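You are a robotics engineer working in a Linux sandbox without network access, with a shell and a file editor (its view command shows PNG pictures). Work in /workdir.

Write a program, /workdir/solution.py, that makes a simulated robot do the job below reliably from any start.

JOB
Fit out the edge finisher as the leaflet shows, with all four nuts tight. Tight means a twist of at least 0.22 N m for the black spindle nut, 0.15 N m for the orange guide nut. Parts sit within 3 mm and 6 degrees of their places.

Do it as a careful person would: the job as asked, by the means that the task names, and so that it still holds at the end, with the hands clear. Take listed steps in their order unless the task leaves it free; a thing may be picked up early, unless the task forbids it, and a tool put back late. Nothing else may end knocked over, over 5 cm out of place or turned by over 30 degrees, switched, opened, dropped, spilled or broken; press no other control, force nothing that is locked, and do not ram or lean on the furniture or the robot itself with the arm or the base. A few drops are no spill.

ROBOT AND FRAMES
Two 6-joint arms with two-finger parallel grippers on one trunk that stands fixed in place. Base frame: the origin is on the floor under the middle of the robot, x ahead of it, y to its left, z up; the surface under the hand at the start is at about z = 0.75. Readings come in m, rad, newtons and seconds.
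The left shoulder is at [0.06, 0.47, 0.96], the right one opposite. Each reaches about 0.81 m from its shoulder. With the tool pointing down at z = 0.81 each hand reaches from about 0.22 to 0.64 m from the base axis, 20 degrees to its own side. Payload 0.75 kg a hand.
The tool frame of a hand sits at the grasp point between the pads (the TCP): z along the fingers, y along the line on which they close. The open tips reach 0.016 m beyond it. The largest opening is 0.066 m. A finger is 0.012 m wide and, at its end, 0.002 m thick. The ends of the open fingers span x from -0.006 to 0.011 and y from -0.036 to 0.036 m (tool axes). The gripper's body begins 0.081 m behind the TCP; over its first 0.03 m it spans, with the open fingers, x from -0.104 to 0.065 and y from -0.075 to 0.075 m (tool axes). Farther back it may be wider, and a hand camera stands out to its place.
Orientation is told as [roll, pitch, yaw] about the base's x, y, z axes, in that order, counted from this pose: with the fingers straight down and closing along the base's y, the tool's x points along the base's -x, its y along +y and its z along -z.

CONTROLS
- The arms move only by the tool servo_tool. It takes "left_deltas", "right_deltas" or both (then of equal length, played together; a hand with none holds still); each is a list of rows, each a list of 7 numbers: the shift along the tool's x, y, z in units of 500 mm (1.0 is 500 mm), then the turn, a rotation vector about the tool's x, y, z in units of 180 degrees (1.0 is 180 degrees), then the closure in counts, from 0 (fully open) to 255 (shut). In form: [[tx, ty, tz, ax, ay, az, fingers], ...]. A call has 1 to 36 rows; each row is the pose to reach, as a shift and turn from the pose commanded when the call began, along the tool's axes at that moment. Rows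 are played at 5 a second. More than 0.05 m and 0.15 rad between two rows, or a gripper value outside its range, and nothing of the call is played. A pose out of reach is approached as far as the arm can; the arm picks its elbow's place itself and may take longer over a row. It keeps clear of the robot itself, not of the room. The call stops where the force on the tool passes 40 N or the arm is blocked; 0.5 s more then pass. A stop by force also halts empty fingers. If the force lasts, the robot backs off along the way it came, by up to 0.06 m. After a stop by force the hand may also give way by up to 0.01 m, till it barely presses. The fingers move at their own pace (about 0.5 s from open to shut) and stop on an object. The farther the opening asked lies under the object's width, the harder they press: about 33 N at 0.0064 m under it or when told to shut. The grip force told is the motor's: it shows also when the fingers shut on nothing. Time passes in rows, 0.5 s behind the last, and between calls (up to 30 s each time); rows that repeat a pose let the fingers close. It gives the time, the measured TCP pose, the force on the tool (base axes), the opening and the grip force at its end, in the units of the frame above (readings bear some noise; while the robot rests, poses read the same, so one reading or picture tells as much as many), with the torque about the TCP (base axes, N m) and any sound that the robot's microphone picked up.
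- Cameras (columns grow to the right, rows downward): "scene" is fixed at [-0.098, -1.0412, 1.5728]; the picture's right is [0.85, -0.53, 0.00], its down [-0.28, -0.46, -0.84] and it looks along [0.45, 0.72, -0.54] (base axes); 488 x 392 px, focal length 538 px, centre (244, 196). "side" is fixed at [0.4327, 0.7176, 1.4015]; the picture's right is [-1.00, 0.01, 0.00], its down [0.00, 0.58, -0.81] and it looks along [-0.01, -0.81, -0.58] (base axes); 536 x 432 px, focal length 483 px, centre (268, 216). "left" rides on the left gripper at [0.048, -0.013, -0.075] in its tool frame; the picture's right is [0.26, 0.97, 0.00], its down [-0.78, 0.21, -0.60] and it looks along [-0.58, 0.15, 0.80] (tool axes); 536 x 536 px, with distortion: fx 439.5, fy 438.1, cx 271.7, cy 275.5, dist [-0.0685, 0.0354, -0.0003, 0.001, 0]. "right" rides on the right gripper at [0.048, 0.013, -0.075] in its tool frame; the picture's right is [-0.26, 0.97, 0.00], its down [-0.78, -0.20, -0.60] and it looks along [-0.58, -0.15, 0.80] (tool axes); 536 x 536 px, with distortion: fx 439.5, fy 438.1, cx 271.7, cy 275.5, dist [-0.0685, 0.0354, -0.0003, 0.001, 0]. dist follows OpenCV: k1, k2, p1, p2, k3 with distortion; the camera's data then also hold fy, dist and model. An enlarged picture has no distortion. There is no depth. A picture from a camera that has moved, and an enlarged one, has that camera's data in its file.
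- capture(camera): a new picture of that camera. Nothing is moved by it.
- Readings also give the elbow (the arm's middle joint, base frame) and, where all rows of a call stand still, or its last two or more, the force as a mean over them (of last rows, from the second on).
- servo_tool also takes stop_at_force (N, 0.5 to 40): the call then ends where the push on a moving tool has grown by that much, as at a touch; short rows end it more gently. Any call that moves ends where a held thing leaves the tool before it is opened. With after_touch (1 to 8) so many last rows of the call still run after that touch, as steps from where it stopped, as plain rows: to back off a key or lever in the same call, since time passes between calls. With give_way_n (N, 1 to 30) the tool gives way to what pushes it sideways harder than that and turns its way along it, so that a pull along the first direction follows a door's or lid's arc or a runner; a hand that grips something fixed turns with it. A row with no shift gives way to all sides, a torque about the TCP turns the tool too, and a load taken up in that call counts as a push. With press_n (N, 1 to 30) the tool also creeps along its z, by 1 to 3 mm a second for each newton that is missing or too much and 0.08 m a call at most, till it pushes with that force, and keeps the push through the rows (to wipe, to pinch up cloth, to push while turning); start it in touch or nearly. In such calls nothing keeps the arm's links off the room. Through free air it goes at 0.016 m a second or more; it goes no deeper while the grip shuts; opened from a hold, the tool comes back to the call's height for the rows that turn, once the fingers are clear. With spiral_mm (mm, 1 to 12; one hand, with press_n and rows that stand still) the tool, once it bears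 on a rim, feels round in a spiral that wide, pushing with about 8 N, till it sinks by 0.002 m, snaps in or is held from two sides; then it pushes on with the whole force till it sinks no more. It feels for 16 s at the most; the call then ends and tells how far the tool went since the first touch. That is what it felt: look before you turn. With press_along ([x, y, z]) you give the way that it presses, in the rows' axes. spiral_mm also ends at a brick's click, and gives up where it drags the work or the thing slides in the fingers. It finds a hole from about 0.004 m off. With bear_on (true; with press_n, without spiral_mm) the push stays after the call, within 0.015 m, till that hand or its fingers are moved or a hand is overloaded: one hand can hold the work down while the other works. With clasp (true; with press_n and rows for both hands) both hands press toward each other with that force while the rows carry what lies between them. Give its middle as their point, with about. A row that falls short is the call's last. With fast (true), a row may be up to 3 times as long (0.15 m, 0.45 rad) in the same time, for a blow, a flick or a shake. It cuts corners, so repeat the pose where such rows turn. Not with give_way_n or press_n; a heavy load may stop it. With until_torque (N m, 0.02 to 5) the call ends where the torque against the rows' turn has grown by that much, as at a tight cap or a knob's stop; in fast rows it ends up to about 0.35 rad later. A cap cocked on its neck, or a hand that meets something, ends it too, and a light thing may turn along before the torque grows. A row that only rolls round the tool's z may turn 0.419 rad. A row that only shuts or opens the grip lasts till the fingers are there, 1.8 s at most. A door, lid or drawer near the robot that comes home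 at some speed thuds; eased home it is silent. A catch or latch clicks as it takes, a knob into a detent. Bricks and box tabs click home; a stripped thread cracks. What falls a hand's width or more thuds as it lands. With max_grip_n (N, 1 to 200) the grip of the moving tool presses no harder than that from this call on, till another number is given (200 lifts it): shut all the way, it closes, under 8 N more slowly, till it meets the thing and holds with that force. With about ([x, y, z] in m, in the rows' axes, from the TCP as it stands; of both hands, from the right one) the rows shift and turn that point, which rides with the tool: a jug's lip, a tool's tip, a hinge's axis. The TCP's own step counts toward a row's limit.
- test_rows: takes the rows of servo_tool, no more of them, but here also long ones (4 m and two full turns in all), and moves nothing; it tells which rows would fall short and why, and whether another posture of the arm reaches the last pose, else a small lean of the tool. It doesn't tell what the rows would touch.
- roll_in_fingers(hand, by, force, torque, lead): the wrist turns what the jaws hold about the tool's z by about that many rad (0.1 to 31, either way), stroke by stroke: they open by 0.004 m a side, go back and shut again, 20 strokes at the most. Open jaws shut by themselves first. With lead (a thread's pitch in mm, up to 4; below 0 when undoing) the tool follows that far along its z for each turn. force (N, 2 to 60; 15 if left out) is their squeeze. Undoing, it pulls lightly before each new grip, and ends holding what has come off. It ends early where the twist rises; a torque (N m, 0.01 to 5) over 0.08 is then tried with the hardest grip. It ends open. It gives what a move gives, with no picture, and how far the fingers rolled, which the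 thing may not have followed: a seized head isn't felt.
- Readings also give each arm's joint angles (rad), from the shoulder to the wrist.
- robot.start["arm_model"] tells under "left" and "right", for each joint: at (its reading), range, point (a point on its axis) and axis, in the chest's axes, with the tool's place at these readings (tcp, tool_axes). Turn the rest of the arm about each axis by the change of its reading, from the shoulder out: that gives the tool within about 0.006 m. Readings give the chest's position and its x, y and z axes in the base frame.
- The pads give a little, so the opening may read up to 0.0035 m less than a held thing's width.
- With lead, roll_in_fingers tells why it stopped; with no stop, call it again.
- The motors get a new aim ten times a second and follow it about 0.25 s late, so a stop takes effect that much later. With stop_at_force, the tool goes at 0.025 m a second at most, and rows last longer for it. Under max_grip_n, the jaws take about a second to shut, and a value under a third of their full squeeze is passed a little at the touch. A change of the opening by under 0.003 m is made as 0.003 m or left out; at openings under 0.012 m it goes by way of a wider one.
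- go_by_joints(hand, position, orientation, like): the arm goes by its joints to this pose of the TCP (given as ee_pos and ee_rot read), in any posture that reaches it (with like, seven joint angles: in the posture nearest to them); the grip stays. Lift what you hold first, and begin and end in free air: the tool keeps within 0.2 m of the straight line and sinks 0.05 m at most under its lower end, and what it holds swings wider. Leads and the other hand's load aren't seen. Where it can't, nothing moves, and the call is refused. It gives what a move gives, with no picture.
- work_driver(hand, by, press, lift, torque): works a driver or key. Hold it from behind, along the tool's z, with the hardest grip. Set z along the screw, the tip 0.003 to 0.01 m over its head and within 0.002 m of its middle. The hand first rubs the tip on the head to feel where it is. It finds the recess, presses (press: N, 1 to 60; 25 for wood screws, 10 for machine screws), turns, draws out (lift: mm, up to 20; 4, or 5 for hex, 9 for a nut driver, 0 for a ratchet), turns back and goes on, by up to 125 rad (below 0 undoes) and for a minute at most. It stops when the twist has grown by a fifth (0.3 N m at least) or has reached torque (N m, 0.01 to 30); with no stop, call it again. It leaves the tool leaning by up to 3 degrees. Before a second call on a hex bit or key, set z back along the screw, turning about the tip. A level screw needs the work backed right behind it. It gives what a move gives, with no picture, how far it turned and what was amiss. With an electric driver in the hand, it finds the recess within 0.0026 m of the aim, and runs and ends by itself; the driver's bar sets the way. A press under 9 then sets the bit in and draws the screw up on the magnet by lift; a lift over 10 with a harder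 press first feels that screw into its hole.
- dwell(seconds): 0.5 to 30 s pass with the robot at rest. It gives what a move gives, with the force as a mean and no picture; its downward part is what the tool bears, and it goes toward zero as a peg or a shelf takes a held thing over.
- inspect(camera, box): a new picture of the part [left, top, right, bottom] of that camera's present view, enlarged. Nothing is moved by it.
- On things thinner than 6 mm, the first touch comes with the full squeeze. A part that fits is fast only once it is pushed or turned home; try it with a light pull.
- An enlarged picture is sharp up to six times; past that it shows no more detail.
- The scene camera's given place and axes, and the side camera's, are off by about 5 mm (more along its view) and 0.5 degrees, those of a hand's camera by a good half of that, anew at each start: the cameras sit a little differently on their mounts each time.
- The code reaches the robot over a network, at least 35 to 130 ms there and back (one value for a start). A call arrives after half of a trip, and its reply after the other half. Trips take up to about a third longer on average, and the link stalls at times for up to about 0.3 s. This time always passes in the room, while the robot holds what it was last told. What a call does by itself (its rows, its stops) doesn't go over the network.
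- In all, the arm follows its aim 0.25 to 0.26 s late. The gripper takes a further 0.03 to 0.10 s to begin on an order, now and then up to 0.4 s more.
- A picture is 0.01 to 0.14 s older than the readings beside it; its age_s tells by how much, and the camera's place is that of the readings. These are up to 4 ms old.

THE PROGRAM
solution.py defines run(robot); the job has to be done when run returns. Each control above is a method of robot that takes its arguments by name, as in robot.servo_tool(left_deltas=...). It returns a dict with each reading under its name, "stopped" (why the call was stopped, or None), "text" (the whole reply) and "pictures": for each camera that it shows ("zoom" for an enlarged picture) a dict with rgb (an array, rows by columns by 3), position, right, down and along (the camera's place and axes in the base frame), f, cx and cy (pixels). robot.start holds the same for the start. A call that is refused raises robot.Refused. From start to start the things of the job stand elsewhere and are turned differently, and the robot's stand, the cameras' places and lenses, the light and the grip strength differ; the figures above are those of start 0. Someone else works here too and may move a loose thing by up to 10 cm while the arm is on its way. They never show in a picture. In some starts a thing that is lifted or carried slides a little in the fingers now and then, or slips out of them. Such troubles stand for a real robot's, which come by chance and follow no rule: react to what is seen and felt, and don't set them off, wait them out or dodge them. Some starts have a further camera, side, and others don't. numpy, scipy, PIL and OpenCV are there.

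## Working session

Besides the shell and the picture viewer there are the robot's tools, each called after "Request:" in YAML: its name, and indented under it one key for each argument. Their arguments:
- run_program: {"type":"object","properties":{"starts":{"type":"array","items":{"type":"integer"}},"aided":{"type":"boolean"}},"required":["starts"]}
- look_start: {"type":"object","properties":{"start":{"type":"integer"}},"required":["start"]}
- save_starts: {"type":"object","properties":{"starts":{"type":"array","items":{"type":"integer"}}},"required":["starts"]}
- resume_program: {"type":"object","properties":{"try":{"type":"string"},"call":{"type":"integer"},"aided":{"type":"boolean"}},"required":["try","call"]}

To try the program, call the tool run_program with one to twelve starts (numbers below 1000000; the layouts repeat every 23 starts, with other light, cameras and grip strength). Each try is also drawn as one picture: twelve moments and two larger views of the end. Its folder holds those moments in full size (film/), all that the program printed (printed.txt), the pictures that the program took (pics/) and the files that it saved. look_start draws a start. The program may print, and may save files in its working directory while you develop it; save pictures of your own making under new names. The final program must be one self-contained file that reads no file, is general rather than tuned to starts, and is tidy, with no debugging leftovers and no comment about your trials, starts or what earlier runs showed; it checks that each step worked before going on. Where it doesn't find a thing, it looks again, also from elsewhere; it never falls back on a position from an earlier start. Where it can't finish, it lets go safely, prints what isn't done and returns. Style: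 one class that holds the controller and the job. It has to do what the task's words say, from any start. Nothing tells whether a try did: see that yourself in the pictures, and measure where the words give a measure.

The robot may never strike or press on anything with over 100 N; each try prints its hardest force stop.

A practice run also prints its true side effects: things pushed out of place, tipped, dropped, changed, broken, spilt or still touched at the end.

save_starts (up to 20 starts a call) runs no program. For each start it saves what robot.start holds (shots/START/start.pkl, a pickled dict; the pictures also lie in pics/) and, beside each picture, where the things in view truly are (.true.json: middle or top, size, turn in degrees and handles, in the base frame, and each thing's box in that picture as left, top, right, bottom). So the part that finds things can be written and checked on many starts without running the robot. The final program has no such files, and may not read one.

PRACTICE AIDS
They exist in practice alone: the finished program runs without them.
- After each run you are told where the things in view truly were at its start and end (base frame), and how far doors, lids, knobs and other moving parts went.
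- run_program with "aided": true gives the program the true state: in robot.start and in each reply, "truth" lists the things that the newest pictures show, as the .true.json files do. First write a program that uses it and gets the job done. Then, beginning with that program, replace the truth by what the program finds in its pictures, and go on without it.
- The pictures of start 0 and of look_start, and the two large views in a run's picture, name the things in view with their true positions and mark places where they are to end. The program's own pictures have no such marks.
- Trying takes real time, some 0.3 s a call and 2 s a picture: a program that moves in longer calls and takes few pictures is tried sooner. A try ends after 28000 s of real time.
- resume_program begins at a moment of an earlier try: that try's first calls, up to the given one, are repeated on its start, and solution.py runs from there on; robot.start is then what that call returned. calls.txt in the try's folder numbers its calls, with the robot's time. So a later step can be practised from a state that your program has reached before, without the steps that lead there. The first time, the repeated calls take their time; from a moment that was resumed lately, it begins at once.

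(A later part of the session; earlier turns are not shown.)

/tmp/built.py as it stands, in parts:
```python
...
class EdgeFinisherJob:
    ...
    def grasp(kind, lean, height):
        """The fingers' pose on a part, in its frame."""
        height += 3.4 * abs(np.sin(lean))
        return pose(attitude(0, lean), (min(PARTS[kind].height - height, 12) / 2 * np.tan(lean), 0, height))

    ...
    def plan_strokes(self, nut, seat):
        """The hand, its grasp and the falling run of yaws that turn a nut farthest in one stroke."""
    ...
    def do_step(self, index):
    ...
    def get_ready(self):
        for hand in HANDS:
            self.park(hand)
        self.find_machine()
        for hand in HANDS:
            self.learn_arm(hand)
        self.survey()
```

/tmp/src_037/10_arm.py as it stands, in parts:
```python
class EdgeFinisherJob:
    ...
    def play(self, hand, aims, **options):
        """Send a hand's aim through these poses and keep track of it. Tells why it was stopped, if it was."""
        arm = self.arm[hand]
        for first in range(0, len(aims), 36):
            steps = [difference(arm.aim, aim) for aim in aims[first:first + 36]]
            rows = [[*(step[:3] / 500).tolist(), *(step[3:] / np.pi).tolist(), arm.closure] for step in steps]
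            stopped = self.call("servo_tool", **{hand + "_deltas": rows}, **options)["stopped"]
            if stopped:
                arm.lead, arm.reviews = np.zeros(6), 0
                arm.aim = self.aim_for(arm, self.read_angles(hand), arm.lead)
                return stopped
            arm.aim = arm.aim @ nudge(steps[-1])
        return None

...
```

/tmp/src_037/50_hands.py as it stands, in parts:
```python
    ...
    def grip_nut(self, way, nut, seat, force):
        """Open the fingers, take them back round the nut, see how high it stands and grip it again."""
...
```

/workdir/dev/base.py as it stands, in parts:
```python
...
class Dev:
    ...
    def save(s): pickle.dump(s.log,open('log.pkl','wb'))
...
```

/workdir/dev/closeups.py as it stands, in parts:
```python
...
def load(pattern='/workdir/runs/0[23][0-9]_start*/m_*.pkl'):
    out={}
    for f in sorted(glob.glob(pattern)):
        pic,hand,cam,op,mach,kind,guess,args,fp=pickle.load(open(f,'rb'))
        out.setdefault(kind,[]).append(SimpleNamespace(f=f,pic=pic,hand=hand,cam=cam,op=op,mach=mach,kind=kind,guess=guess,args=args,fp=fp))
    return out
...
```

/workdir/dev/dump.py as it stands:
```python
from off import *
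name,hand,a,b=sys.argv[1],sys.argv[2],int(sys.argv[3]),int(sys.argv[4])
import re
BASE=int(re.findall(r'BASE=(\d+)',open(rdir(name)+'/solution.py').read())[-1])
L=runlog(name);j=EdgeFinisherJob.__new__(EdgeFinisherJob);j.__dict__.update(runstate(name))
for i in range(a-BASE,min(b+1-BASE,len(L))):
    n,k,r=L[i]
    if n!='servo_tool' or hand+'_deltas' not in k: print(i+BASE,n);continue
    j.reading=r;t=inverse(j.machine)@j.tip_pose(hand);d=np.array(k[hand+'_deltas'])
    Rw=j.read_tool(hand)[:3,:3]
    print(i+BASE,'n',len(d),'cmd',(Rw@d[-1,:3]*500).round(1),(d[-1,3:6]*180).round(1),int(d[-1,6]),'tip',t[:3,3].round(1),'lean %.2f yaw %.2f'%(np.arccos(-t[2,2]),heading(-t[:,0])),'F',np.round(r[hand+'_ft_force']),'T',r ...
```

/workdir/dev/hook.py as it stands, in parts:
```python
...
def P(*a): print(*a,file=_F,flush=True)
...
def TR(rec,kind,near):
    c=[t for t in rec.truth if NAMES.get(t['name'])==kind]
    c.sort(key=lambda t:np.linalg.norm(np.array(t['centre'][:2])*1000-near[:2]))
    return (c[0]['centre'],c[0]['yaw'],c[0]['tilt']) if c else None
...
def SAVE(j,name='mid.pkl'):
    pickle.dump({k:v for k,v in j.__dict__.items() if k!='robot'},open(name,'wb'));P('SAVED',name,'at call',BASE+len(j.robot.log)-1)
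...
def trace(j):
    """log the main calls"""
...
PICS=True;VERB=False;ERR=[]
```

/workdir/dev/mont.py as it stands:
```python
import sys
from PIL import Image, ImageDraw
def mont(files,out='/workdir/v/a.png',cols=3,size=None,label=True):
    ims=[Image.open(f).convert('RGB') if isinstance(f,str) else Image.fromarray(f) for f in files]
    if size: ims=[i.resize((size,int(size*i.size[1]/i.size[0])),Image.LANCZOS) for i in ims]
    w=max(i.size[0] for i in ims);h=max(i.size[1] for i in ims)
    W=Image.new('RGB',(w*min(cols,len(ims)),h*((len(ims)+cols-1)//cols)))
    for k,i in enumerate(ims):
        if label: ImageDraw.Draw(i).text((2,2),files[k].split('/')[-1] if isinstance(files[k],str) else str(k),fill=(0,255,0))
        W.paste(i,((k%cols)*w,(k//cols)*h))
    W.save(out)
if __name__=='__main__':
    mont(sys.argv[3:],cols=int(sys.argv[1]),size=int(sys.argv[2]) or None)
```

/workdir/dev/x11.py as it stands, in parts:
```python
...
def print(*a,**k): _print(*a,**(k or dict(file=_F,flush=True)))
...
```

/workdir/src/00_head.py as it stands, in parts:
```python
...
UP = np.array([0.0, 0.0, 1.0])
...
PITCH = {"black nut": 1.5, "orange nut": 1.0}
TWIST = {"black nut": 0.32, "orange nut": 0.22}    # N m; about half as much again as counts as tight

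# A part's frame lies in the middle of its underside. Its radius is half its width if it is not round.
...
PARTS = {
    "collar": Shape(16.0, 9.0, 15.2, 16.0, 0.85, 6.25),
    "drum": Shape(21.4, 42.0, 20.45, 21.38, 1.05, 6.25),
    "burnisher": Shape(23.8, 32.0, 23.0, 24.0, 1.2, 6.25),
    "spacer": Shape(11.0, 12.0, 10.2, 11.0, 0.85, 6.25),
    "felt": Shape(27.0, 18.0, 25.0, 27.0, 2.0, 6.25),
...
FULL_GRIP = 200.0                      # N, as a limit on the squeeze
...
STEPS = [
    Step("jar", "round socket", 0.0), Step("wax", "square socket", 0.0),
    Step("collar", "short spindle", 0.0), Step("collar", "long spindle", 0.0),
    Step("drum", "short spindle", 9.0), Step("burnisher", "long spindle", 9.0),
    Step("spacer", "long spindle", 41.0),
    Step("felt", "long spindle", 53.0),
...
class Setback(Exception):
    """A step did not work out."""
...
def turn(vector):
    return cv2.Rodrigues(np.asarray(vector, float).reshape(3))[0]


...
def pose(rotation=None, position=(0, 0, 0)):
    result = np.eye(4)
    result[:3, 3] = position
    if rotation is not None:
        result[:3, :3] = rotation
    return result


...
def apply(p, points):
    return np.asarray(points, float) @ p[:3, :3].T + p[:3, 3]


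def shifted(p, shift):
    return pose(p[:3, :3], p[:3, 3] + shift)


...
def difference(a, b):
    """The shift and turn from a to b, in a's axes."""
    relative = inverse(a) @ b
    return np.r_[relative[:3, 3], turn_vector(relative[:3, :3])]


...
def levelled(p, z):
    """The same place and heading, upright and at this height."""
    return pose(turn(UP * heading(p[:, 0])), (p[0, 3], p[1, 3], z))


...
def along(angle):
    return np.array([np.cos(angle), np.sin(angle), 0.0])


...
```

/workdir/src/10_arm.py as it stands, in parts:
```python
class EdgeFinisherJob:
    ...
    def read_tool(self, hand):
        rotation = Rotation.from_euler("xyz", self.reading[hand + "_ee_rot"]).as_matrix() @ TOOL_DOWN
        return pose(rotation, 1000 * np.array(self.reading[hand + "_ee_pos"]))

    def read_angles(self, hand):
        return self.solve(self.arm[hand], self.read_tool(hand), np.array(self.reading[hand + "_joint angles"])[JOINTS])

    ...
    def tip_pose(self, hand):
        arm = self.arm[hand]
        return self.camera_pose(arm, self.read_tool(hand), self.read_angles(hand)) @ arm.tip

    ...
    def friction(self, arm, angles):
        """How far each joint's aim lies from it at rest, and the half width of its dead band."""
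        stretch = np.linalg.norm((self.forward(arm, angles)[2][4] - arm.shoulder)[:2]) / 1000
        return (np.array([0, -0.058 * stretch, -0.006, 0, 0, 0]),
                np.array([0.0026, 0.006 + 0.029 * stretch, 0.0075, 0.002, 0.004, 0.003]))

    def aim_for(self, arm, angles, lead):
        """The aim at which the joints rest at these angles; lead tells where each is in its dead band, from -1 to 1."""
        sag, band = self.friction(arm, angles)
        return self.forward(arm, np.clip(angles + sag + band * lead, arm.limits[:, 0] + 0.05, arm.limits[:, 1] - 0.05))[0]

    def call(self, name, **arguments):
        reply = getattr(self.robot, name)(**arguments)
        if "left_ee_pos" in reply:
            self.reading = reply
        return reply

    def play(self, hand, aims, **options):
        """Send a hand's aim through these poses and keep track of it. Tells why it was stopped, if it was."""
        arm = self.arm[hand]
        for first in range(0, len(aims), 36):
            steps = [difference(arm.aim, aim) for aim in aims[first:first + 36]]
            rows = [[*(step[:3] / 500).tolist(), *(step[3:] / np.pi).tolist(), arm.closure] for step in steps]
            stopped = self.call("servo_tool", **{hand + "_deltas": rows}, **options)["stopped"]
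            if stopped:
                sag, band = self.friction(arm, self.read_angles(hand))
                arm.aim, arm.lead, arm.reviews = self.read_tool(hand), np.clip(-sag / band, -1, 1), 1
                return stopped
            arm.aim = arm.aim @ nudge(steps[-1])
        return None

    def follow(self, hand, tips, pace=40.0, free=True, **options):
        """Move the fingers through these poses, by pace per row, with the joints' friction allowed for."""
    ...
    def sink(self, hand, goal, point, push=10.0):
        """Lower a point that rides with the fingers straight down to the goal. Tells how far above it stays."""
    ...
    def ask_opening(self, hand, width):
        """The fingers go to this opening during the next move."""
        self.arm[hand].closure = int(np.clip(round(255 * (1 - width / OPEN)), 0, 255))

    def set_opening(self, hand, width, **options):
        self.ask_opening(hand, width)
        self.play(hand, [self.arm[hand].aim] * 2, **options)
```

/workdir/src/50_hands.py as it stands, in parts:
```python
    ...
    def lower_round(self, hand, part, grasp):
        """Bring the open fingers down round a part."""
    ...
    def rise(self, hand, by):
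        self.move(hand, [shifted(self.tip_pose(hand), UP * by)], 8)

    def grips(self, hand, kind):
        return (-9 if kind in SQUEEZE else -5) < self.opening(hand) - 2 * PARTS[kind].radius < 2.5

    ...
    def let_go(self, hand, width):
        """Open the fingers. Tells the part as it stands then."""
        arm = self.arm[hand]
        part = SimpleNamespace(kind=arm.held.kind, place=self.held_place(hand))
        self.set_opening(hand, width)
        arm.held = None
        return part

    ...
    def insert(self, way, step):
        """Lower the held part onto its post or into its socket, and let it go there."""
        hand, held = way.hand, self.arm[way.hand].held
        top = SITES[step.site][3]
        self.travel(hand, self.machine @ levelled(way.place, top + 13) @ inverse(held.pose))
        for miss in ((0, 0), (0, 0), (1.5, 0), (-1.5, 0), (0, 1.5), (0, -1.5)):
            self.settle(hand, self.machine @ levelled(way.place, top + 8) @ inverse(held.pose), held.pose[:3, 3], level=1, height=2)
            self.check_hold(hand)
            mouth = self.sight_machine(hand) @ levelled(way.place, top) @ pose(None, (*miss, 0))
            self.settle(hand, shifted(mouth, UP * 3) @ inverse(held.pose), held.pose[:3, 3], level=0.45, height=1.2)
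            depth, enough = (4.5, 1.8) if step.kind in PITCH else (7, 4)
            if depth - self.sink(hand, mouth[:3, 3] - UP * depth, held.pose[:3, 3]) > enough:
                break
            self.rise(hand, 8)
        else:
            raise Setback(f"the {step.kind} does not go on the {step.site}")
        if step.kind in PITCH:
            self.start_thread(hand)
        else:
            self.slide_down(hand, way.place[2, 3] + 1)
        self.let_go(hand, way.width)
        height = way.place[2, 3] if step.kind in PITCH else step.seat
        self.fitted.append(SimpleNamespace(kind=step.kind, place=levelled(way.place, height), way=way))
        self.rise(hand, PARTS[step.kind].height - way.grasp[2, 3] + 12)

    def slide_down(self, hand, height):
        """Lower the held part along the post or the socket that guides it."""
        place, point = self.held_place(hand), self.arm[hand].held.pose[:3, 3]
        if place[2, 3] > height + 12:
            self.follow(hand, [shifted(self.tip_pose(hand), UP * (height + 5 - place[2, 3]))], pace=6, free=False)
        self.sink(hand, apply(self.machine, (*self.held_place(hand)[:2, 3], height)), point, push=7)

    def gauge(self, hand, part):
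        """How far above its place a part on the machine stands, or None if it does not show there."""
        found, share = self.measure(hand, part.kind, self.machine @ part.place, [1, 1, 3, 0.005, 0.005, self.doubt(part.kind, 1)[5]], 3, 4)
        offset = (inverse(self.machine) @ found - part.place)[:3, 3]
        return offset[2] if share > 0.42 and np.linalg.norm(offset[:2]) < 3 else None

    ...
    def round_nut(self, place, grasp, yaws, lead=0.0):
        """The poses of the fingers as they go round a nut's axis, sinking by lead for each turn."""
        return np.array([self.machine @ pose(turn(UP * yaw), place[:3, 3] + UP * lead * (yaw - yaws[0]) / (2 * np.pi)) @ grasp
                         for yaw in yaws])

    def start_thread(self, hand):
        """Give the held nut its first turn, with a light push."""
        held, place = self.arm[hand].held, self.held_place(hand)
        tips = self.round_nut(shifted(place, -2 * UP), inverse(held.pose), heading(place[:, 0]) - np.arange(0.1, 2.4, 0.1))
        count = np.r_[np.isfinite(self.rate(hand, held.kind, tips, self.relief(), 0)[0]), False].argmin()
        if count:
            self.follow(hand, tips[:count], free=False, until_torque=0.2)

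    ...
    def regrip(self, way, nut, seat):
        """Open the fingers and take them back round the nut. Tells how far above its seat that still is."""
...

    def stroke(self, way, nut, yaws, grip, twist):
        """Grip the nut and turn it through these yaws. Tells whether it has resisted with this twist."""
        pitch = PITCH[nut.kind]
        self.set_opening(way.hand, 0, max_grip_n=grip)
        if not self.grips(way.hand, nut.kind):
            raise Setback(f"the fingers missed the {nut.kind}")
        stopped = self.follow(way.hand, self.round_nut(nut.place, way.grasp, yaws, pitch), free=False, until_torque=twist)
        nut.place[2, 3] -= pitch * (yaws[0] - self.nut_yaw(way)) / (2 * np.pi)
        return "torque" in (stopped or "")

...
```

```bash
cd /workdir && ls runs/038_start6/pics | tail -5; cd dev; python dump.py 038_start6 right 117 134 | cut -c1-150; grep -n "pull_tight" ../runs/037_start4/o.txt | sed -n 1,18p | cut -c1-110; python - <<'E'
from off import *
import glob
for d in sorted(glob.glob('/workdir/runs/038_*')):
    L=pickle.load(open(d+'/log.pkl','rb'));print(d,max(max(r.get('left_grasp_force',0),r.get('right_grasp_force',0)) for _,_,r in L))
E
```

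```text
141_right.png
142_right.json
142_right.png
159_right.json
159_right.png
117 capture
118 capture
119 n 2 cmd [-2.6  1.1 -7.6] [0. 0. 0.] 255 tip [-59.8   1.1  33.7] lean 0.01 yaw 1.57 F [4. 5. 1.] T [-0.19, 0.15, 0.04] w 23.0 q [ 0.89  0.63  1.35 
120 n 2 cmd [ 0.1 -0.5 -2.5] [0. 0. 0.] 255 tip [-59.5   1.4  33. ] lean 0.02 yaw 1.57 F [5. 5. 1.] T [-0.13, 0.13, 0.01] w 23.0 q [ 0.89  0.63  1.35 
121 n 2 cmd [ 0.1 -1.1 -4. ] [0. 0. 0.] 255 tip [-59.8   1.1  30.4] lean 0.02 yaw 1.58 F [3. 4. 1.] T [-0.2, 0.11, 0.0] w 23.0 q [ 0.89  0.63  1.36 -0
122 n 2 cmd [-0.3 -0.6 -4.8] [0. 0. 0.] 255 tip [-59.7   1.4  28.1] lean 0.02 yaw 1.57 F [2. 3. 2.] T [-0.19, 0.1, 0.02] w 23.0 q [ 0.89  0.63  1.37 -
123 n 2 cmd [-0.3 -0.8 -4.2] [0. 0. 0.] 255 tip [-60.    1.2  26.1] lean 0.03 yaw 1.57 F [2. 3. 2.] T [-0.21, 0.15, -0.05] w 23.0 q [ 0.89  0.63  1.38
124 n 2 cmd [ 2.4  1.3 -3.9] [0. 0. 0.] 255 tip [-59.6   1.1  22.5] lean 0.03 yaw 1.57 F [-6. -5.  2.] T [-0.27, 0.11, -0.01] w 23.0 q [ 0.89  0.63  1
125 n 4 cmd [ -2.3  -2.6 -15.5] [-0.5  0.4 -0.2] 255 tip [-58.9   1.3  13.2] lean 0.03 yaw 1.57 F [1. 3. 5.] T [-0.47, 0.18, -0.03] w 23.0 q [ 0.89  0
126 n 2 cmd [ 0.  -0.1 -2.5] [0. 0. 0.] 255 tip [-58.8   1.6  11.2] lean 0.03 yaw 1.57 F [ 1.  2. 10.] T [-0.46, 0.2, -0.05] w 23.0 q [ 0.89  0.65  1.
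127 n 2 cmd [ 0.9  0.2 -1.7] [0. 0. 0.] 255 tip [-58.7   1.6  11.2] lean 0.03 yaw 1.58 F [-3. -3. 11.] T [-0.26, 0.15, 0.01] w 23.0 q [ 0.89  0.65  1.
128 n 2 cmd [-0.2  1.1 -1.7] [0. 0. 0.] 255 tip [-58.5   1.7  11.1] lean 0.03 yaw 1.57 F [-4. -3. 14.] T [-0.43, 0.31, -0.01] w 23.0 q [ 0.89  0.65  1
129 n 2 cmd [ 1.   1.5 -0.5] [0. 0. 0.] 255 tip [-58.4   1.9  11.1] lean 0.03 yaw 1.57 F [-11. -12.  14.] T [0.0, 0.01, -0.01] w 23.0 q [ 0.89  0.65  
130 n 2 cmd [0. 0. 0.] [0. 0. 0.] 93 tip [-58.7   2.   11.3] lean 0.03 yaw 1.57 F [-3. -2. -1.] T [-0.02, -0.07, 0.03] w 42.1 q [ 0.89  0.65  1.39 -0.
131 n 4 cmd [ 2.6  4.5 53.7] [ 1.9 -2.5  0.1] 93 tip [-58.9   1.8  30.8] lean 0.03 yaw 1.57 F [-1. -1. -4.] T [0.19, -0.12, 0.02] w 42.1 q [ 0.89  0.6
132 n 2 cmd [ -3.7  -7.  -25.1] [-2.7  3.2  0.3] 93 tip [-59.6   1.1  27.9] lean 0.00 yaw 1.57 F [-7. -8.  1.] T [0.23, -0.12, -0.02] w 42.1 q [ 0.89 
133 dwell
134 capture
59:#749       pull_tight Tz -0.05 T [-0.11, -0.22, 0.05] F [-1.0, 4.0, -7.0] yaw 1.60 w 32.8
60:#750       pull_tight Tz -0.05 T [-0.11, -0.11, 0.05] F [-3.0, 5.0, -2.0] yaw 1.57 w 32.5
61:#751       pull_tight Tz -0.06 T [0.03, 0.35, 0.06] F [-2.0, 4.0, 1.0] yaw 1.55 w 32.2
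62:#752       pull_tight Tz -0.07 T [0.06, -0.07, 0.07] F [1.0, 3.0, -10.0] yaw 1.52 w 32.2
63:#753       pull_tight Tz -0.08 T [0.15, 0.09, 0.08] F [7.0, -6.0, -9.0] yaw 1.49 w 32.2
64:#754       pull_tight Tz -0.08 T [0.17, 0.14, 0.08] F [8.0, -7.0, -9.0] yaw 1.46 w 32.2
65:#755       pull_tight Tz -0.08 T [0.21, 0.28, 0.08] F [13.0, -12.0, -1.0] yaw 1.43 w 32.2
66:#756       pull_tight Tz -0.08 T [0.18, 0.18, 0.08] F [14.0, -12.0, -5.0] yaw 1.40 w 32.2
67:#757       pull_tight Tz -0.12 T [-0.05, 0.09, 0.12] F [4.0, -2.0, -13.0] yaw 1.37 w 32.2
68:#758       pull_tight Tz -0.10 T [-0.05, -0.14, 0.1] F [-2.0, 4.0, -3.0] yaw 1.34 w 32.2
69:#759       pull_tight Tz -0.10 T [-0.02, 0.13, 0.1] F [-4.0, 6.0, -0.0] yaw 1.31 w 32.2
70:#760       pull_tight Tz -0.09 T [-0.17, 0.08, 0.08] F [-6.0, 9.0, -0.0] yaw 1.28 w 32.2
71:#761       pull_tight Tz -0.07 T [0.24, 0.13, 0.08] F [9.0, -7.0, 10.0] yaw 1.24 w 32.2
72:#762       pull_tight Tz -0.08 T [0.16, -0.01, 0.09] F [8.0, -6.0, -0.0] yaw 1.22 w 32.2
73:#763       pull_tight Tz -0.09 T [-0.16, -0.18, 0.09] F [-5.0, 8.0, -16.0] yaw 1.19 w 32.2
74:#764       pull_tight Tz -0.09 T [-0.07, -0.3, 0.09] F [-6.0, 8.0, -9.0] yaw 1.16 w 32.2
75:#765       pull_tight Tz -0.12 T [-0.11, -0.3, 0.12] F [-6.0, 9.0, -7.0] yaw 1.13 w 32.2
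82:#790       pull_tight Tz -0.24 T [0.06, 0.0, 0.24] F [11.0, -12.0, -0.0] yaw 1.61 w 32.8
/workdir/runs/038_start0 33.8
/workdir/runs/038_start1 0.2
/workdir/runs/038_start10 33.5
/workdir/runs/038_start4 33.5
/workdir/runs/038_start6 33.6
/workdir/runs/038_start9 0.3
```

View /workdir/runs/038_start6/film.png

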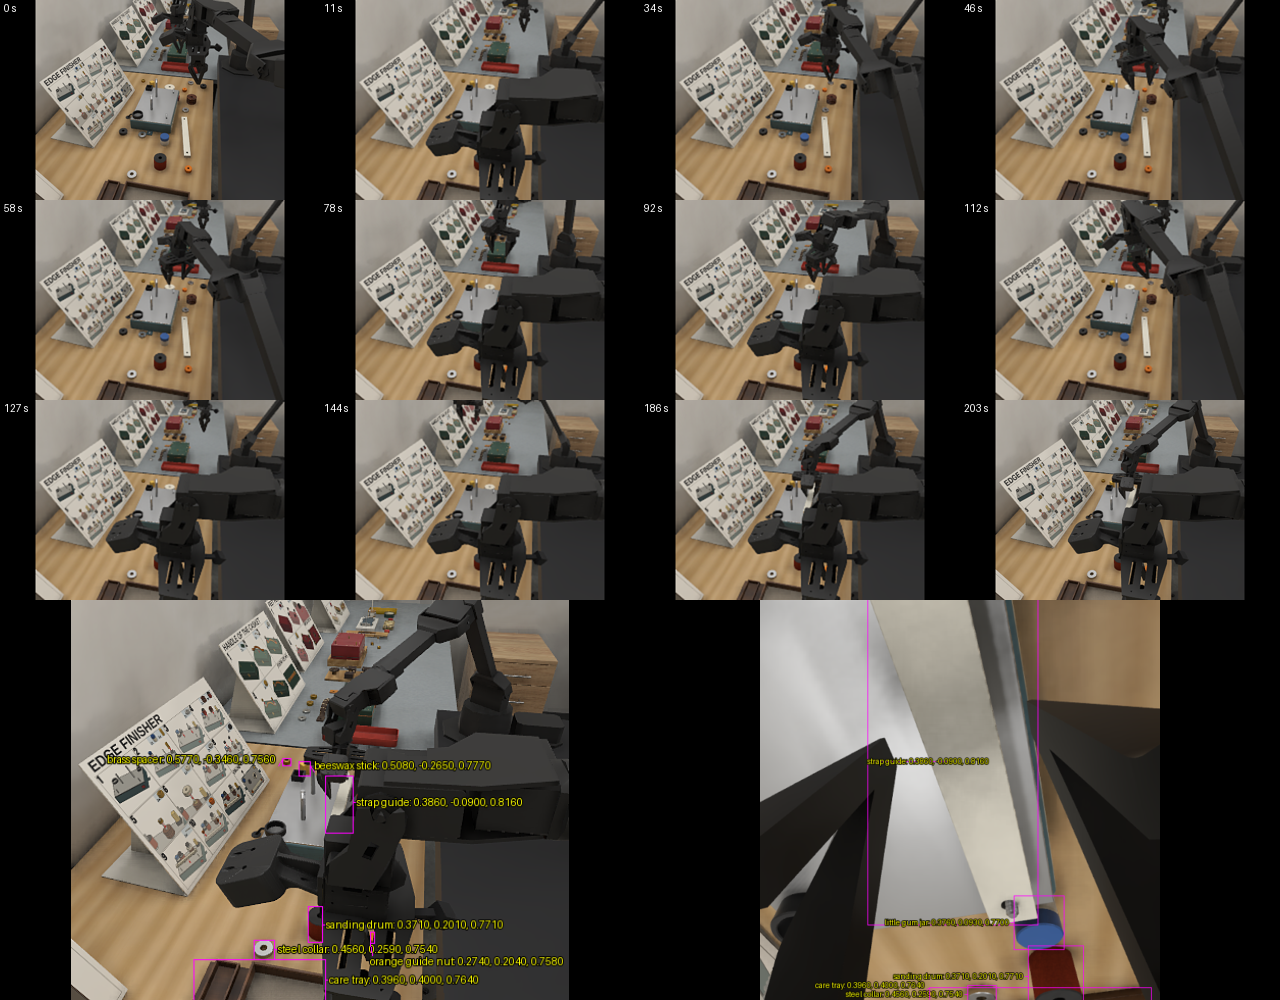

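```bash
cd /workdir/dev; grep -h "PLAN guide" -A9 ../runs/038_start{0,4}/o.txt | cut -c1-170; python dump.py 038_start10 left 149 160 | cut -c1-130;  python dump.py 037_start4 right 3828 3839 | cut -c1-130; python - <<'E'
from off import *
from PIL import Image
import glob
f=sorted(glob.glob('/workdir/runs/038_start6/pics/*.png'))[-3:];print(f)
im=[np.array(Image.open(x).convert('RGB')) for x in f]
Image.fromarray(np.hstack(im)).save('/workdir/v/a.png')
E
```

```text
#97 PLAN guide studs right lean 0.00 z 3.5 from [-177.  -22.] yaw 1.36 w 42 c 0.0 to [-60.   0.   0.] yaw 1.57 c 0.2 
#101    locate d [ 0.6 -1.3  0.3] [-0.1  0.  -0. ] share 0.87 at [-175.3  -21.9  -51.7] tilt [-0.1  0. ] w 41.9 ([0.269, -0.113, 0.756], -102.0, 0)
#111    check_hold d [ 0.8  1.2 -0.1] [-0.3  0.2  0. ] share 0.89 at [-175.5  -20.2  -28.6] tilt [0.  0.4] w 23.0 ([0.269, -0.112, 0.779], -102.0, 0)
#116    check_hold d [1.  0.2 0.2] [-0.1  0.2 -0. ] share 0.87 at [-60.2   0.8  34.7] tilt [0.2 0.3] w 23.0 ([0.384, -0.091, 0.843], -90.0, 0)
#117    sight [0. 0. 0.] [0. 0. 0.]
#133    sink left 0.5 in 10 F [6.0, 11.0, 3.0] [-59.9   1.2  19.1]
#136    sink left 0.6 in 2 F [1.0, 2.0, 3.0] [-59.4   1.9   1.6]
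#136    let go at [-59.4   1.9   1.6] tilt [-0.  -0.6] F [1.0, 2.0, 3.0]
#141    gauge d [ 1.6 -0.5 -0.1] [-0.8  0.3  0.2] share 0.85 at [-59.3   1.6  -0.1] tilt [-0.9  0.3] w 41.9 ([0.385, -0.09, 0.808], -90.0, 0)
SAVED mid1.pkl at call 141
--
#93 PLAN guide studs right lean 0.10 z 3.8 from [-189. -140.] yaw 1.60 w 42 c 0.2 to [-60.   0.   0.] yaw 1.57 c 0.3 
#97    locate d [1.2 0.  0. ] [-0.   0.2 -0. ] share 0.89 at [-188.8 -138.4  -52. ] tilt [-0.   0.2] w 42.0 ([0.256, -0.13, 0.756], 92.0, 0)
#107    check_hold d [0.6 1.5 0.5] [ 0.1  0.1 -0.1] share 0.88 at [-191.6 -138.   -28.2] tilt [0.2 0.4] w 23.1 ([0.254, -0.129, 0.78], 92.0, 0)
#112    check_hold d [ 0.7 -0.1 -0.2] [-0.   0.1 -0. ] share 0.85 at [-59.7   0.4  32.5] tilt [-0.   0.3] w 23.1 ([0.385, 0.009, 0.841], 90.0, 0)
#113    sight [0. 0. 0.] [0. 0. 0.]
#122    sink left -1.7 in 6 F [5.0, 11.0, 1.0] [-60.7   0.8  16.9]
#125    sink left -0.4 in 2 F [-7.0, -7.0, 1.0] [-60.8   1.2   0.6]
#125    let go at [-60.8   1.2   0.6] tilt [0.8 0.1] F [-7.0, -7.0, 1.0]
#130    gauge d [ 0.6  0.8 -0.4] [0.  0.2 0. ] share 0.83 at [-60.6   0.6  -0.4] tilt [0.  0.2] w 40.0 ([0.384, 0.009, 0.808], 90.0, 0)
SAVED mid1.pkl at call 130
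149 n 2 cmd [-0.4 -0.1 -2. ] [0. 0. 0.] 255 tip [-59.8  -0.3  32.1] lean 0.30 yaw -1.58 F [ 11. -12.  -2.] T [0.1, 0.13, -0.04] w 
150 n 2 cmd [ 0.   0.2 -2.8] [0. 0. 0.] 255 tip [-60.4  -0.4  30.5] lean 0.30 yaw -1.58 F [ 8. -9. -1.] T [0.13, 0.14, -0.03] w 23
151 n 2 cmd [ 2.4  1.9 -3.7] [0. 0. 0.] 255 tip [-59.7  -0.9  29.7] lean 0.30 yaw -1.58 F [  7. -12.  -0.] T [0.19, 0.11, 0.09] w 
152 n 2 cmd [ 0.2  0.5 -1.3] [0. 0. 0.] 255 tip [-59.5  -0.3  26.4] lean 0.30 yaw -1.58 F [ 10. -13.   0.] T [0.16, 0.07, -0.01] w
153 n 2 cmd [-0.6 -0.2 -2.3] [0. 0. 0.] 255 tip [-59.9  -0.4  25.8] lean 0.30 yaw -1.58 F [  9. -12.  -1.] T [0.13, 0.07, 0.01] w 
154 n 2 cmd [ 0.8  0.8 -2.8] [0. 0. 0.] 255 tip [-60.2  -0.5  23.1] lean 0.30 yaw -1.58 F [ 4. -6. -3.] T [0.03, 0.0, 0.02] w 23.0
155 n 4 cmd [ -4.6   3.7 -35.9] [ 1.5  1.6 -0.1] 255 tip [-60.7  -0.8  10.9] lean 0.30 yaw -1.58 F [-2.  2.  3.] T [-0.04, 0.12, 0
156 n 2 cmd [ 0.1 -0.3 -2. ] [0. 0. 0.] 255 tip [-60.5  -0.7   8.1] lean 0.30 yaw -1.58 F [-2.  2.  2.] T [0.14, 0.15, -0.05] w 23
157 n 2 cmd [ 0.4 -0.8 -0.7] [0. 0. 0.] 255 tip [-60.7  -0.6   6.7] lean 0.30 yaw -1.58 F [-8.  8.  1.] T [0.12, 0.07, 0.05] w 23.
158 n 2 cmd [-0.1 -0.5 -1.3] [0. 0. 0.] 255 tip [-60.7  -0.6   6.2] lean 0.30 yaw -1.58 F [-7.  7.  1.] T [0.16, 0.09, 0.05] w 23.
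159 n 2 cmd [-0.3 -0.6 -0.5] [0. 0. 0.] 255 tip [-59.9  -1.3   4.6] lean 0.30 yaw -1.58 F [-9. 12.  1.] T [0.1, -0.09, 0.06] w 23.
160 n 2 cmd [0. 0. 0.] [0. 0. 0.] 93 tip [-59.5  -0.9   4.3] lean 0.30 yaw -1.58 F [-2.  2.  2.] T [0.12, 0.18, -0.02] w 42.1 q [ 
3828 n 2 cmd [ 0.7 -0.7 -3. ] [0. 0. 0.] 255 tip [-60.7   0.4  24.3] lean 0.01 yaw 1.57 F [ 9. 15. -1.] T [-0.18, 0.07, 0.0] w 23.
3829 n 2 cmd [ 0.8 -0.4 -0.5] [0. 0. 0.] 255 tip [-60.6   0.5  23.6] lean 0.01 yaw 1.57 F [10. 17. -2.] T [-0.17, 0.09, -0.03] w 2
3830 n 2 cmd [ 0.5 -0.8 -2. ] [0. 0. 0.] 255 tip [-60.7   0.6  22.8] lean 0.01 yaw 1.57 F [ 9. 18.  0.] T [-0.12, 0.08, -0.01] w 2
3831 n 2 cmd [ 0.8 -0.6  0.2] [0. 0. 0.] 255 tip [-60.7   0.5  22.8] lean 0.01 yaw 1.57 F [ 9. 16. -1.] T [-0.18, 0.04, -0.02] w 2
3832 n 2 cmd [ 0.6 -0.7 -1.9] [0. 0. 0.] 255 tip [-60.6   0.6  22.9] lean 0.01 yaw 1.57 F [ 0.  3. -3.] T [0.08, -0.05, -0.09] w 2
3833 n 2 cmd [1.2 0.1 0.5] [0. 0. 0.] 255 tip [-60.4   0.6  23.2] lean 0.01 yaw 1.57 F [ 0.  4. -2.] T [0.12, -0.06, -0.07] w 23.0
3834 n 2 cmd [ 0.  -1.3 -0.7] [0. 0. 0.] 255 tip [-60.4   0.4  21.3] lean 0.02 yaw 1.58 F [ 9. 19.  0.] T [-0.19, 0.01, -0.05] w 2
3835 n 4 cmd [ -9.    1.8 -33.7] [-1.2  1.  -0.4] 255 tip [-60.5   0.9   9. ] lean 0.02 yaw 1.58 F [1. 2. 3.] T [-0.13, 0.07, -0.0
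3836 n 2 cmd [ 0.2  0.3 -2. ] [0. 0. 0.] 255 tip [-60.7   0.9   8.3] lean 0.02 yaw 1.58 F [-6. -8.  4.] T [0.1, 0.01, -0.03] w 23.
3837 n 2 cmd [ 0.1 -0.5 -3. ] [0. 0. 0.] 255 tip [-60.2   1.3   6.2] lean 0.02 yaw 1.58 F [2. 3. 4.] T [-0.36, 0.1, 0.0] w 23.0 q 
3838 n 2 cmd [ 0.1  0.5 -1.5] [0. 0. 0.] 255 tip [-60.4   0.7   3.4] lean 0.02 yaw 1.58 F [-4. -5.  3.] T [-0.35, 0.02, -0.03] w 2
3839 n 2 cmd [0. 0. 0.] [0. 0. 0.] 119 tip [-60.4   1.2   2.2] lean 0.02 yaw 1.58 F [1. 2. 2.] T [-0.19, 0.07, 0.02] w 35.0 q [ 0.
['/workdir/runs/038_start6/pics/141_right.png', '/workdir/runs/038_start6/pics/142_right.png', '/workdir/runs/038_start6/pics/159_right.png']
```

View /workdir/v/a.png

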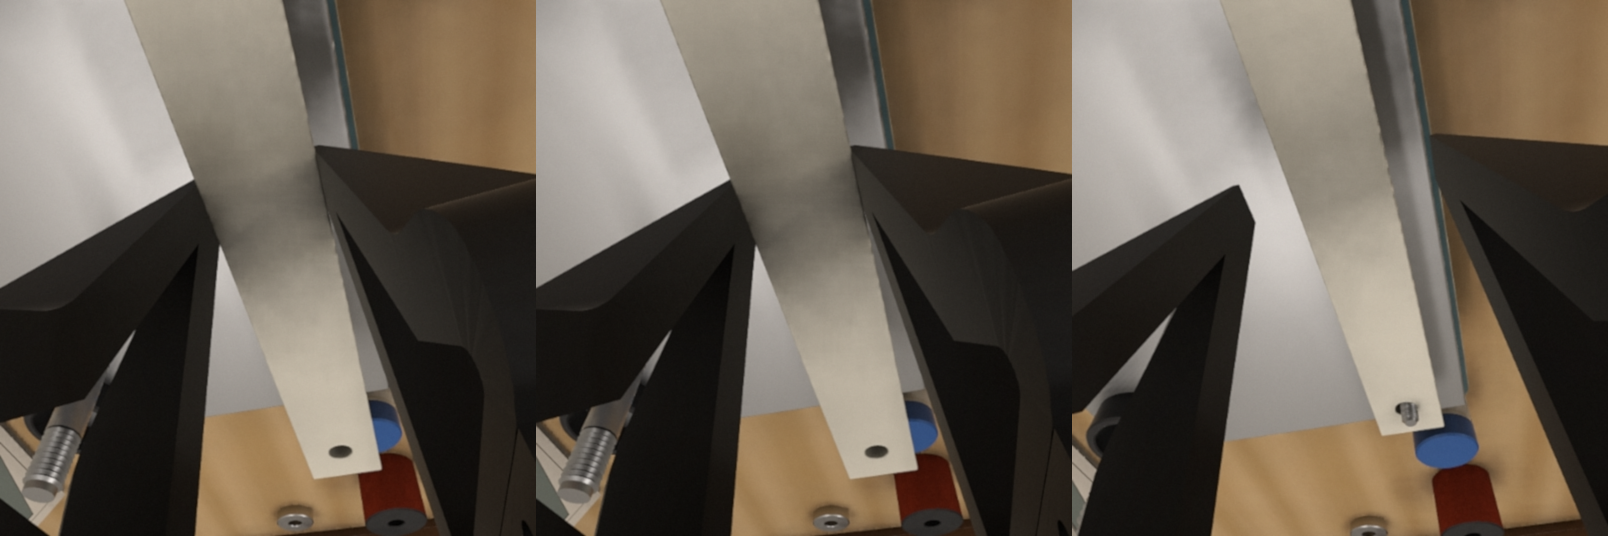

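```bash
cd /workdir; python - <<'E'
import re,numpy as np
np.set_printoptions(precision=2,suppress=True,linewidth=200)
R=[]
for l in open('runs/037_start4/o.txt'):
    m=re.match(r'#(\d+)\s+pull_tight Tz (\S+) T \[(\S+), (\S+), (\S+)\]',l)
    if m: R.append([float(x) for x in m.groups()])
R=np.array(R)
for a,b,n in((1000,3790,'black long 24N'),(4149,5100,'orange 24N'),(749,766,'free')):
    r=R[(R[:,0]>=a)&(R[:,0]<=b)];print(n,len(r),'tool',np.percentile(-r[:,1],[10,25,50,75,90,99]),'world',np.percentile(r[:,4],[10,25,50,75,90,99]))
F=[]
for f in('runs/037_start4/o.txt','runs/038_start0/o.txt','runs/038_start4/o.txt'):
  for l in open(f):
    m=re.match(r'#(\d+)\s+(tighten|stroke) Tz (\S+) T \[(\S+), (\S+), (\S+)\]',l)
    if m: F.append(-float(m.group(3)))
print(np.percentile(F,[10,25,50,75,90]))
E
grep "stroke\|gauge" runs/038_start4/o.txt | sed -n '14,50p' | cut -c1-150 | awk '/gauge/{printf "%s z %s yaw %s\n",$1,$0,""; next}{print}' | sed -E 's/ z .*at \[/ [/; s/tilt.*\], (-?[0-9.]+), 0\).*/ yaw \1/' | cut -c1-110
```

```text
black long 24N 2358 tool [0.07 0.13 0.22 0.3  0.36 0.45] world [0.1  0.16 0.24 0.33 0.39 0.48]
orange 24N 805 tool [0.06 0.1  0.15 0.21 0.25 0.3 ] world [0.06 0.1  0.15 0.21 0.25 0.3 ]
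free 17 tool [0.06 0.07 0.08 0.09 0.11 0.12] world [0.06 0.08 0.08 0.09 0.11 0.12]
[-0.01  0.03  0.07  0.16  0.26]
#217 [-60.1  94.8  13.6]  yaw 40.0
#220       stroke Tz -0.06 T [-0.01, -0.03, 0.06] F [3.0, -2.0, 0.0] yaw 3.04 w 23.8
#226 [-59.9  94.6  12.7]  yaw 130.0
#228       stroke Tz -0.09 T [0.16, 0.1, 0.09] F [-0.0, -1.0, 0.0] yaw 0.01 w 23.3
#231 [-59.9  94.7  12.5]  yaw 44.0
#233       stroke Tz 0.15 T [0.13, 0.19, -0.15] F [3.0, -2.0, 2.0] yaw 0.18 w 23.3
#238 [-59.9  94.8  12.3]  yaw -34.0
#240    follow off stroke [ 7.7 -0.6  2.3] q2 1.43
#240       stroke Tz -0.36 T [0.21, -0.11, 0.37] F [4.0, -3.0, -8.0] yaw 0.04 w 22.9
#245 [-60.   94.7  12.3]  yaw -48.0
#247    follow off stroke [13.2 -0.4  1.8] q2 1.43
#247       stroke Tz -0.15 T [0.01, -0.18, 0.16] F [14.0, -8.0, -3.0] yaw 0.03 w 17.8
#255 [-60.2  94.6  12.5]  yaw -50.0
#257    follow off stroke [13.4 -0.4  1. ] q2 1.46
#257       stroke Tz -0.07 T [-0.01, -0.04, 0.07] F [12.0, -7.0, -0.0] yaw 0.04 w 18.5
#264 [-60.1  94.7  12.4]  yaw -50.0
#266    follow off stroke [13.5 -0.8  1.6] q2 1.48
#266       stroke Tz -0.01 T [-0.12, -0.34, 0.02] F [9.0, -3.0, -1.0] yaw 0.03 w 18.1
#276 [-59.7  94.7  12.3]  yaw -51.0
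#278    follow off stroke [12.9 -0.5  0.2] q2 1.45
#278       stroke Tz -0.07 T [-0.09, -0.1, 0.07] F [10.0, -5.0, 0.0] yaw 0.03 w 18.9
#286 [-60.   94.7  12.4]  yaw -52.0
#288    follow off stroke [ 7.  -0.6 -0.2] q2 1.48
#288       stroke Tz -0.22 T [0.01, -0.06, 0.22] F [2.0, 1.0, -0.0] yaw 0.04 w 23.1
#295 [-60.   94.7  12.4]  yaw -53.0
#297    follow off stroke [12.6 -0.4  0.9] q2 1.46
#297       stroke Tz -0.14 T [0.0, 0.04, 0.14] F [15.0, -9.0, 0.0] yaw 0.03 w 19.5
#300 [-60.   94.5  12.6]  yaw -55.0
#302    follow off stroke [12.2 -0.3  0.7] q2 1.45
#302       stroke Tz -0.23 T [0.06, -0.15, 0.24] F [12.0, -8.0, -1.0] yaw 0.04 w 19.9
#310 [-60.   94.7  12.5]  yaw -56.0
#312       stroke Tz -0.26 T [0.12, 0.08, 0.26] F [3.0, 0.0, 0.0] yaw 0.04 w 23.5
#315 [-60.   94.9  12.6]  yaw -57.0
#317       stroke Tz -0.18 T [-0.24, -0.14, 0.17] F [1.0, 1.0, -0.0] yaw 0.03 w 23.5
#320 [-60.   94.9  12.6]  yaw -58.0
#322       stroke Tz -0.45 T [0.0, 0.02, 0.45] F [2.0, -2.0, 0.0] yaw 0.05 w 23.7
#326 [-60.1  94.5  12.5]  yaw -59.0
```

```bash
cd /workdir && python - <<'E'
p='src/50_hands.py';s=open(p).read()
i=s.index('    def stroke(')
s=s[:i]+'''    def grip_nut(self, hand, nut, force):
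        self.set_opening(hand, 0, max_grip_n=force)
        if not self.grips(hand, nut.kind):
            raise Setback(f"the fingers missed the {nut.kind}")

    def stroke(self, way, nut, yaws):
        """Turn the gripped nut through these yaws. Tells how far the fingers have crept off it sideways."""
        tips = self.round_nut(nut.place, way.grasp, yaws, PITCH[nut.kind])
        self.follow(way.hand, tips[1:], free=False)
        nut.place[2, 3] -= PITCH[nut.kind] * (yaws[0] - yaws[-1]) / (2 * np.pi)
        return abs(difference(tips[-1], self.tip_pose(way.hand))[0])

    def pull(self, way, nut, step):
        """Turn the gripped nut by steps until the fingers slip round it. Tells whether the twist has shown it tight."""
        yaw, tight = way.yaws[0], 0
        while yaw - step > way.yaws[-1] and tight < 3:
            crept = self.stroke(way, nut, [yaw, yaw - step])
            twist = -np.dot(self.reading[way.hand + "_torque"], self.read_tool(way.hand)[:3, 2])
            tight += twist > TIGHT[nut.kind] + WRIST_FRICTION
            yaw, step = yaw - step, 0.12 if twist > 2.5 * WRIST_FRICTION else step
            if crept > 4.5:
                break
        return tight > 0

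    def tighten(self, step):
        """Run the nut down with a light grip, then pull it with the full one, which slips before a thread can strip."""
        nut, pitch = self.fitted[-1], PITCH[step.kind]
        way = self.plan_strokes(nut, step.seat)
        first, last = way.yaws[[0, -1]]
        self.ask_opening(way.hand, 2 * PARTS[nut.kind].radius + 12)
        self.lower_round(way.hand, SimpleNamespace(kind=nut.kind, place=pose(turn(UP * first), nut.place[:3, 3])), way.grasp)
        tight = 0
        for _ in range(int(2 * np.pi * (nut.place[2, 3] - step.seat + 3) / pitch / (first - last)) + 12):
            gap = self.regrip(way, nut, step.seat)
            if gap > 1.5:
                self.grip_nut(way.hand, nut, 12)
                self.stroke(way, nut, way.yaws[way.yaws > first - 2 * np.pi * (gap - 1) / pitch])
            else:
                self.grip_nut(way.hand, nut, FULL_GRIP)
                tight += self.pull(way, nut, 0.12 if tight else 0.25)
                nut.place[2, 3] = max(nut.place[2, 3], step.seat)
            if tight == 3:
                self.set_opening(way.hand, 2 * PARTS[nut.kind].radius + 12)
                return self.rise(way.hand, 30)
        raise Setback(f"the {step.kind} on the {step.site} does not get tight")
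'''
old=s[s.index("        if step.kind in PITCH:\n            self.start_thread"):s.index("    def gauge(")]
new='''        if step.kind in PITCH:
            self.start_thread(hand)
        else:
            self.slide_down(hand, shifted(mouth, UP * (way.place[2, 3] + 1 - top))[:3, 3])
        height = self.let_go(hand, way.width).place[2, 3]
        self.fitted.append(SimpleNamespace(kind=step.kind, way=way, place=levelled(way.place, height if step.kind in PITCH else step.seat)))
        self.rise(hand, PARTS[step.kind].height - way.grasp[2, 3] + 12)

    def slide_down(self, hand, goal):
        """Lower the held part along the post or the socket that guides it, with a stir wherever it catches."""
        arm = self.arm[hand]
        point = arm.held.pose[:3, 3]
        way = goal - apply(self.tip_pose(hand), point)
        if way[2] < -12:
            self.follow(hand, [shifted(self.tip_pose(hand), way + 5 * UP)], pace=6, free=False)
        for radius in (3, 5, 0):
            if self.sink(hand, goal, point, push=7) < 2.5 or not radius:
                break
            self.play(hand, [shifted(arm.aim, radius * along(angle)) for angle in np.arange(0, 12.5, 0.9)] + [arm.aim] * 2)

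'''
s=s.replace(old,new)
open(p,'w').write(s)
p='src/00_head.py';s=open(p).read()
s=s.replace('''TWIST = {"black nut": 0.32, "orange nut": 0.22}    # N m; about half as much again as counts as tight
''','''TIGHT = {"black nut": 0.22, "orange nut": 0.15}    # N m
WRIST_FRICTION = 0.06                  # N m; it shows in the readings of the twist
''')
open(p,'w').write(s)
p='src/10_arm.py';s=open(p).read()
s=s.replace('''                sag, band = self.friction(arm, self.read_angles(hand))
                arm.aim, arm.lead, arm.reviews = self.read_tool(hand), np.clip(-sag / band, -1, 1), 1
''','''                arm.lead, arm.reviews = np.zeros(6), 0
                arm.aim = self.aim_for(arm, self.read_angles(hand), arm.lead)
''')
open(p,'w').write(s)
E
cat > dev/x11.py <<'E'
_print=print
def print(*a,**k): _print(*a,**(k or dict(file=_F,flush=True)))
def experiment(j,rec):
    global ATTEMPTS,PICS
    ATTEMPTS=1;PICS=False
    trace(j)
    C=EdgeFinisherJob;ps=C.stroke
    def stroke(s,way,nut,yaws):
        r=ps(s,way,nut,yaws)
        if len(yaws)==2:
            s.call('capture',camera=way.hand);P('        step %.2f crept %.1f truth'%(yaws[0]-yaws[1],r),TR(s.robot,nut.kind,apply(s.machine,nut.place[:3,3])))
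        return r
    C.stroke=stroke
    S=list(STEPS)
    STEPS[:]=[S[i] for i in (12,13,14,2,4,8,10,3,5,6,7,9,11,0,1)]
    j.get_ready();SAVE(j)
    for i in range(7):
        if i==2 : j.fitted.append(SimpleNamespace(kind='orange nut',place=pose(None,(-60,-95,12))));continue
        j.do_step(i)
        SAVE(j,'mid%d.pkl'%len(j.fitted))
E
dev/res.sh none x dev/x11.py
```

```text
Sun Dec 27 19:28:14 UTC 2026
```

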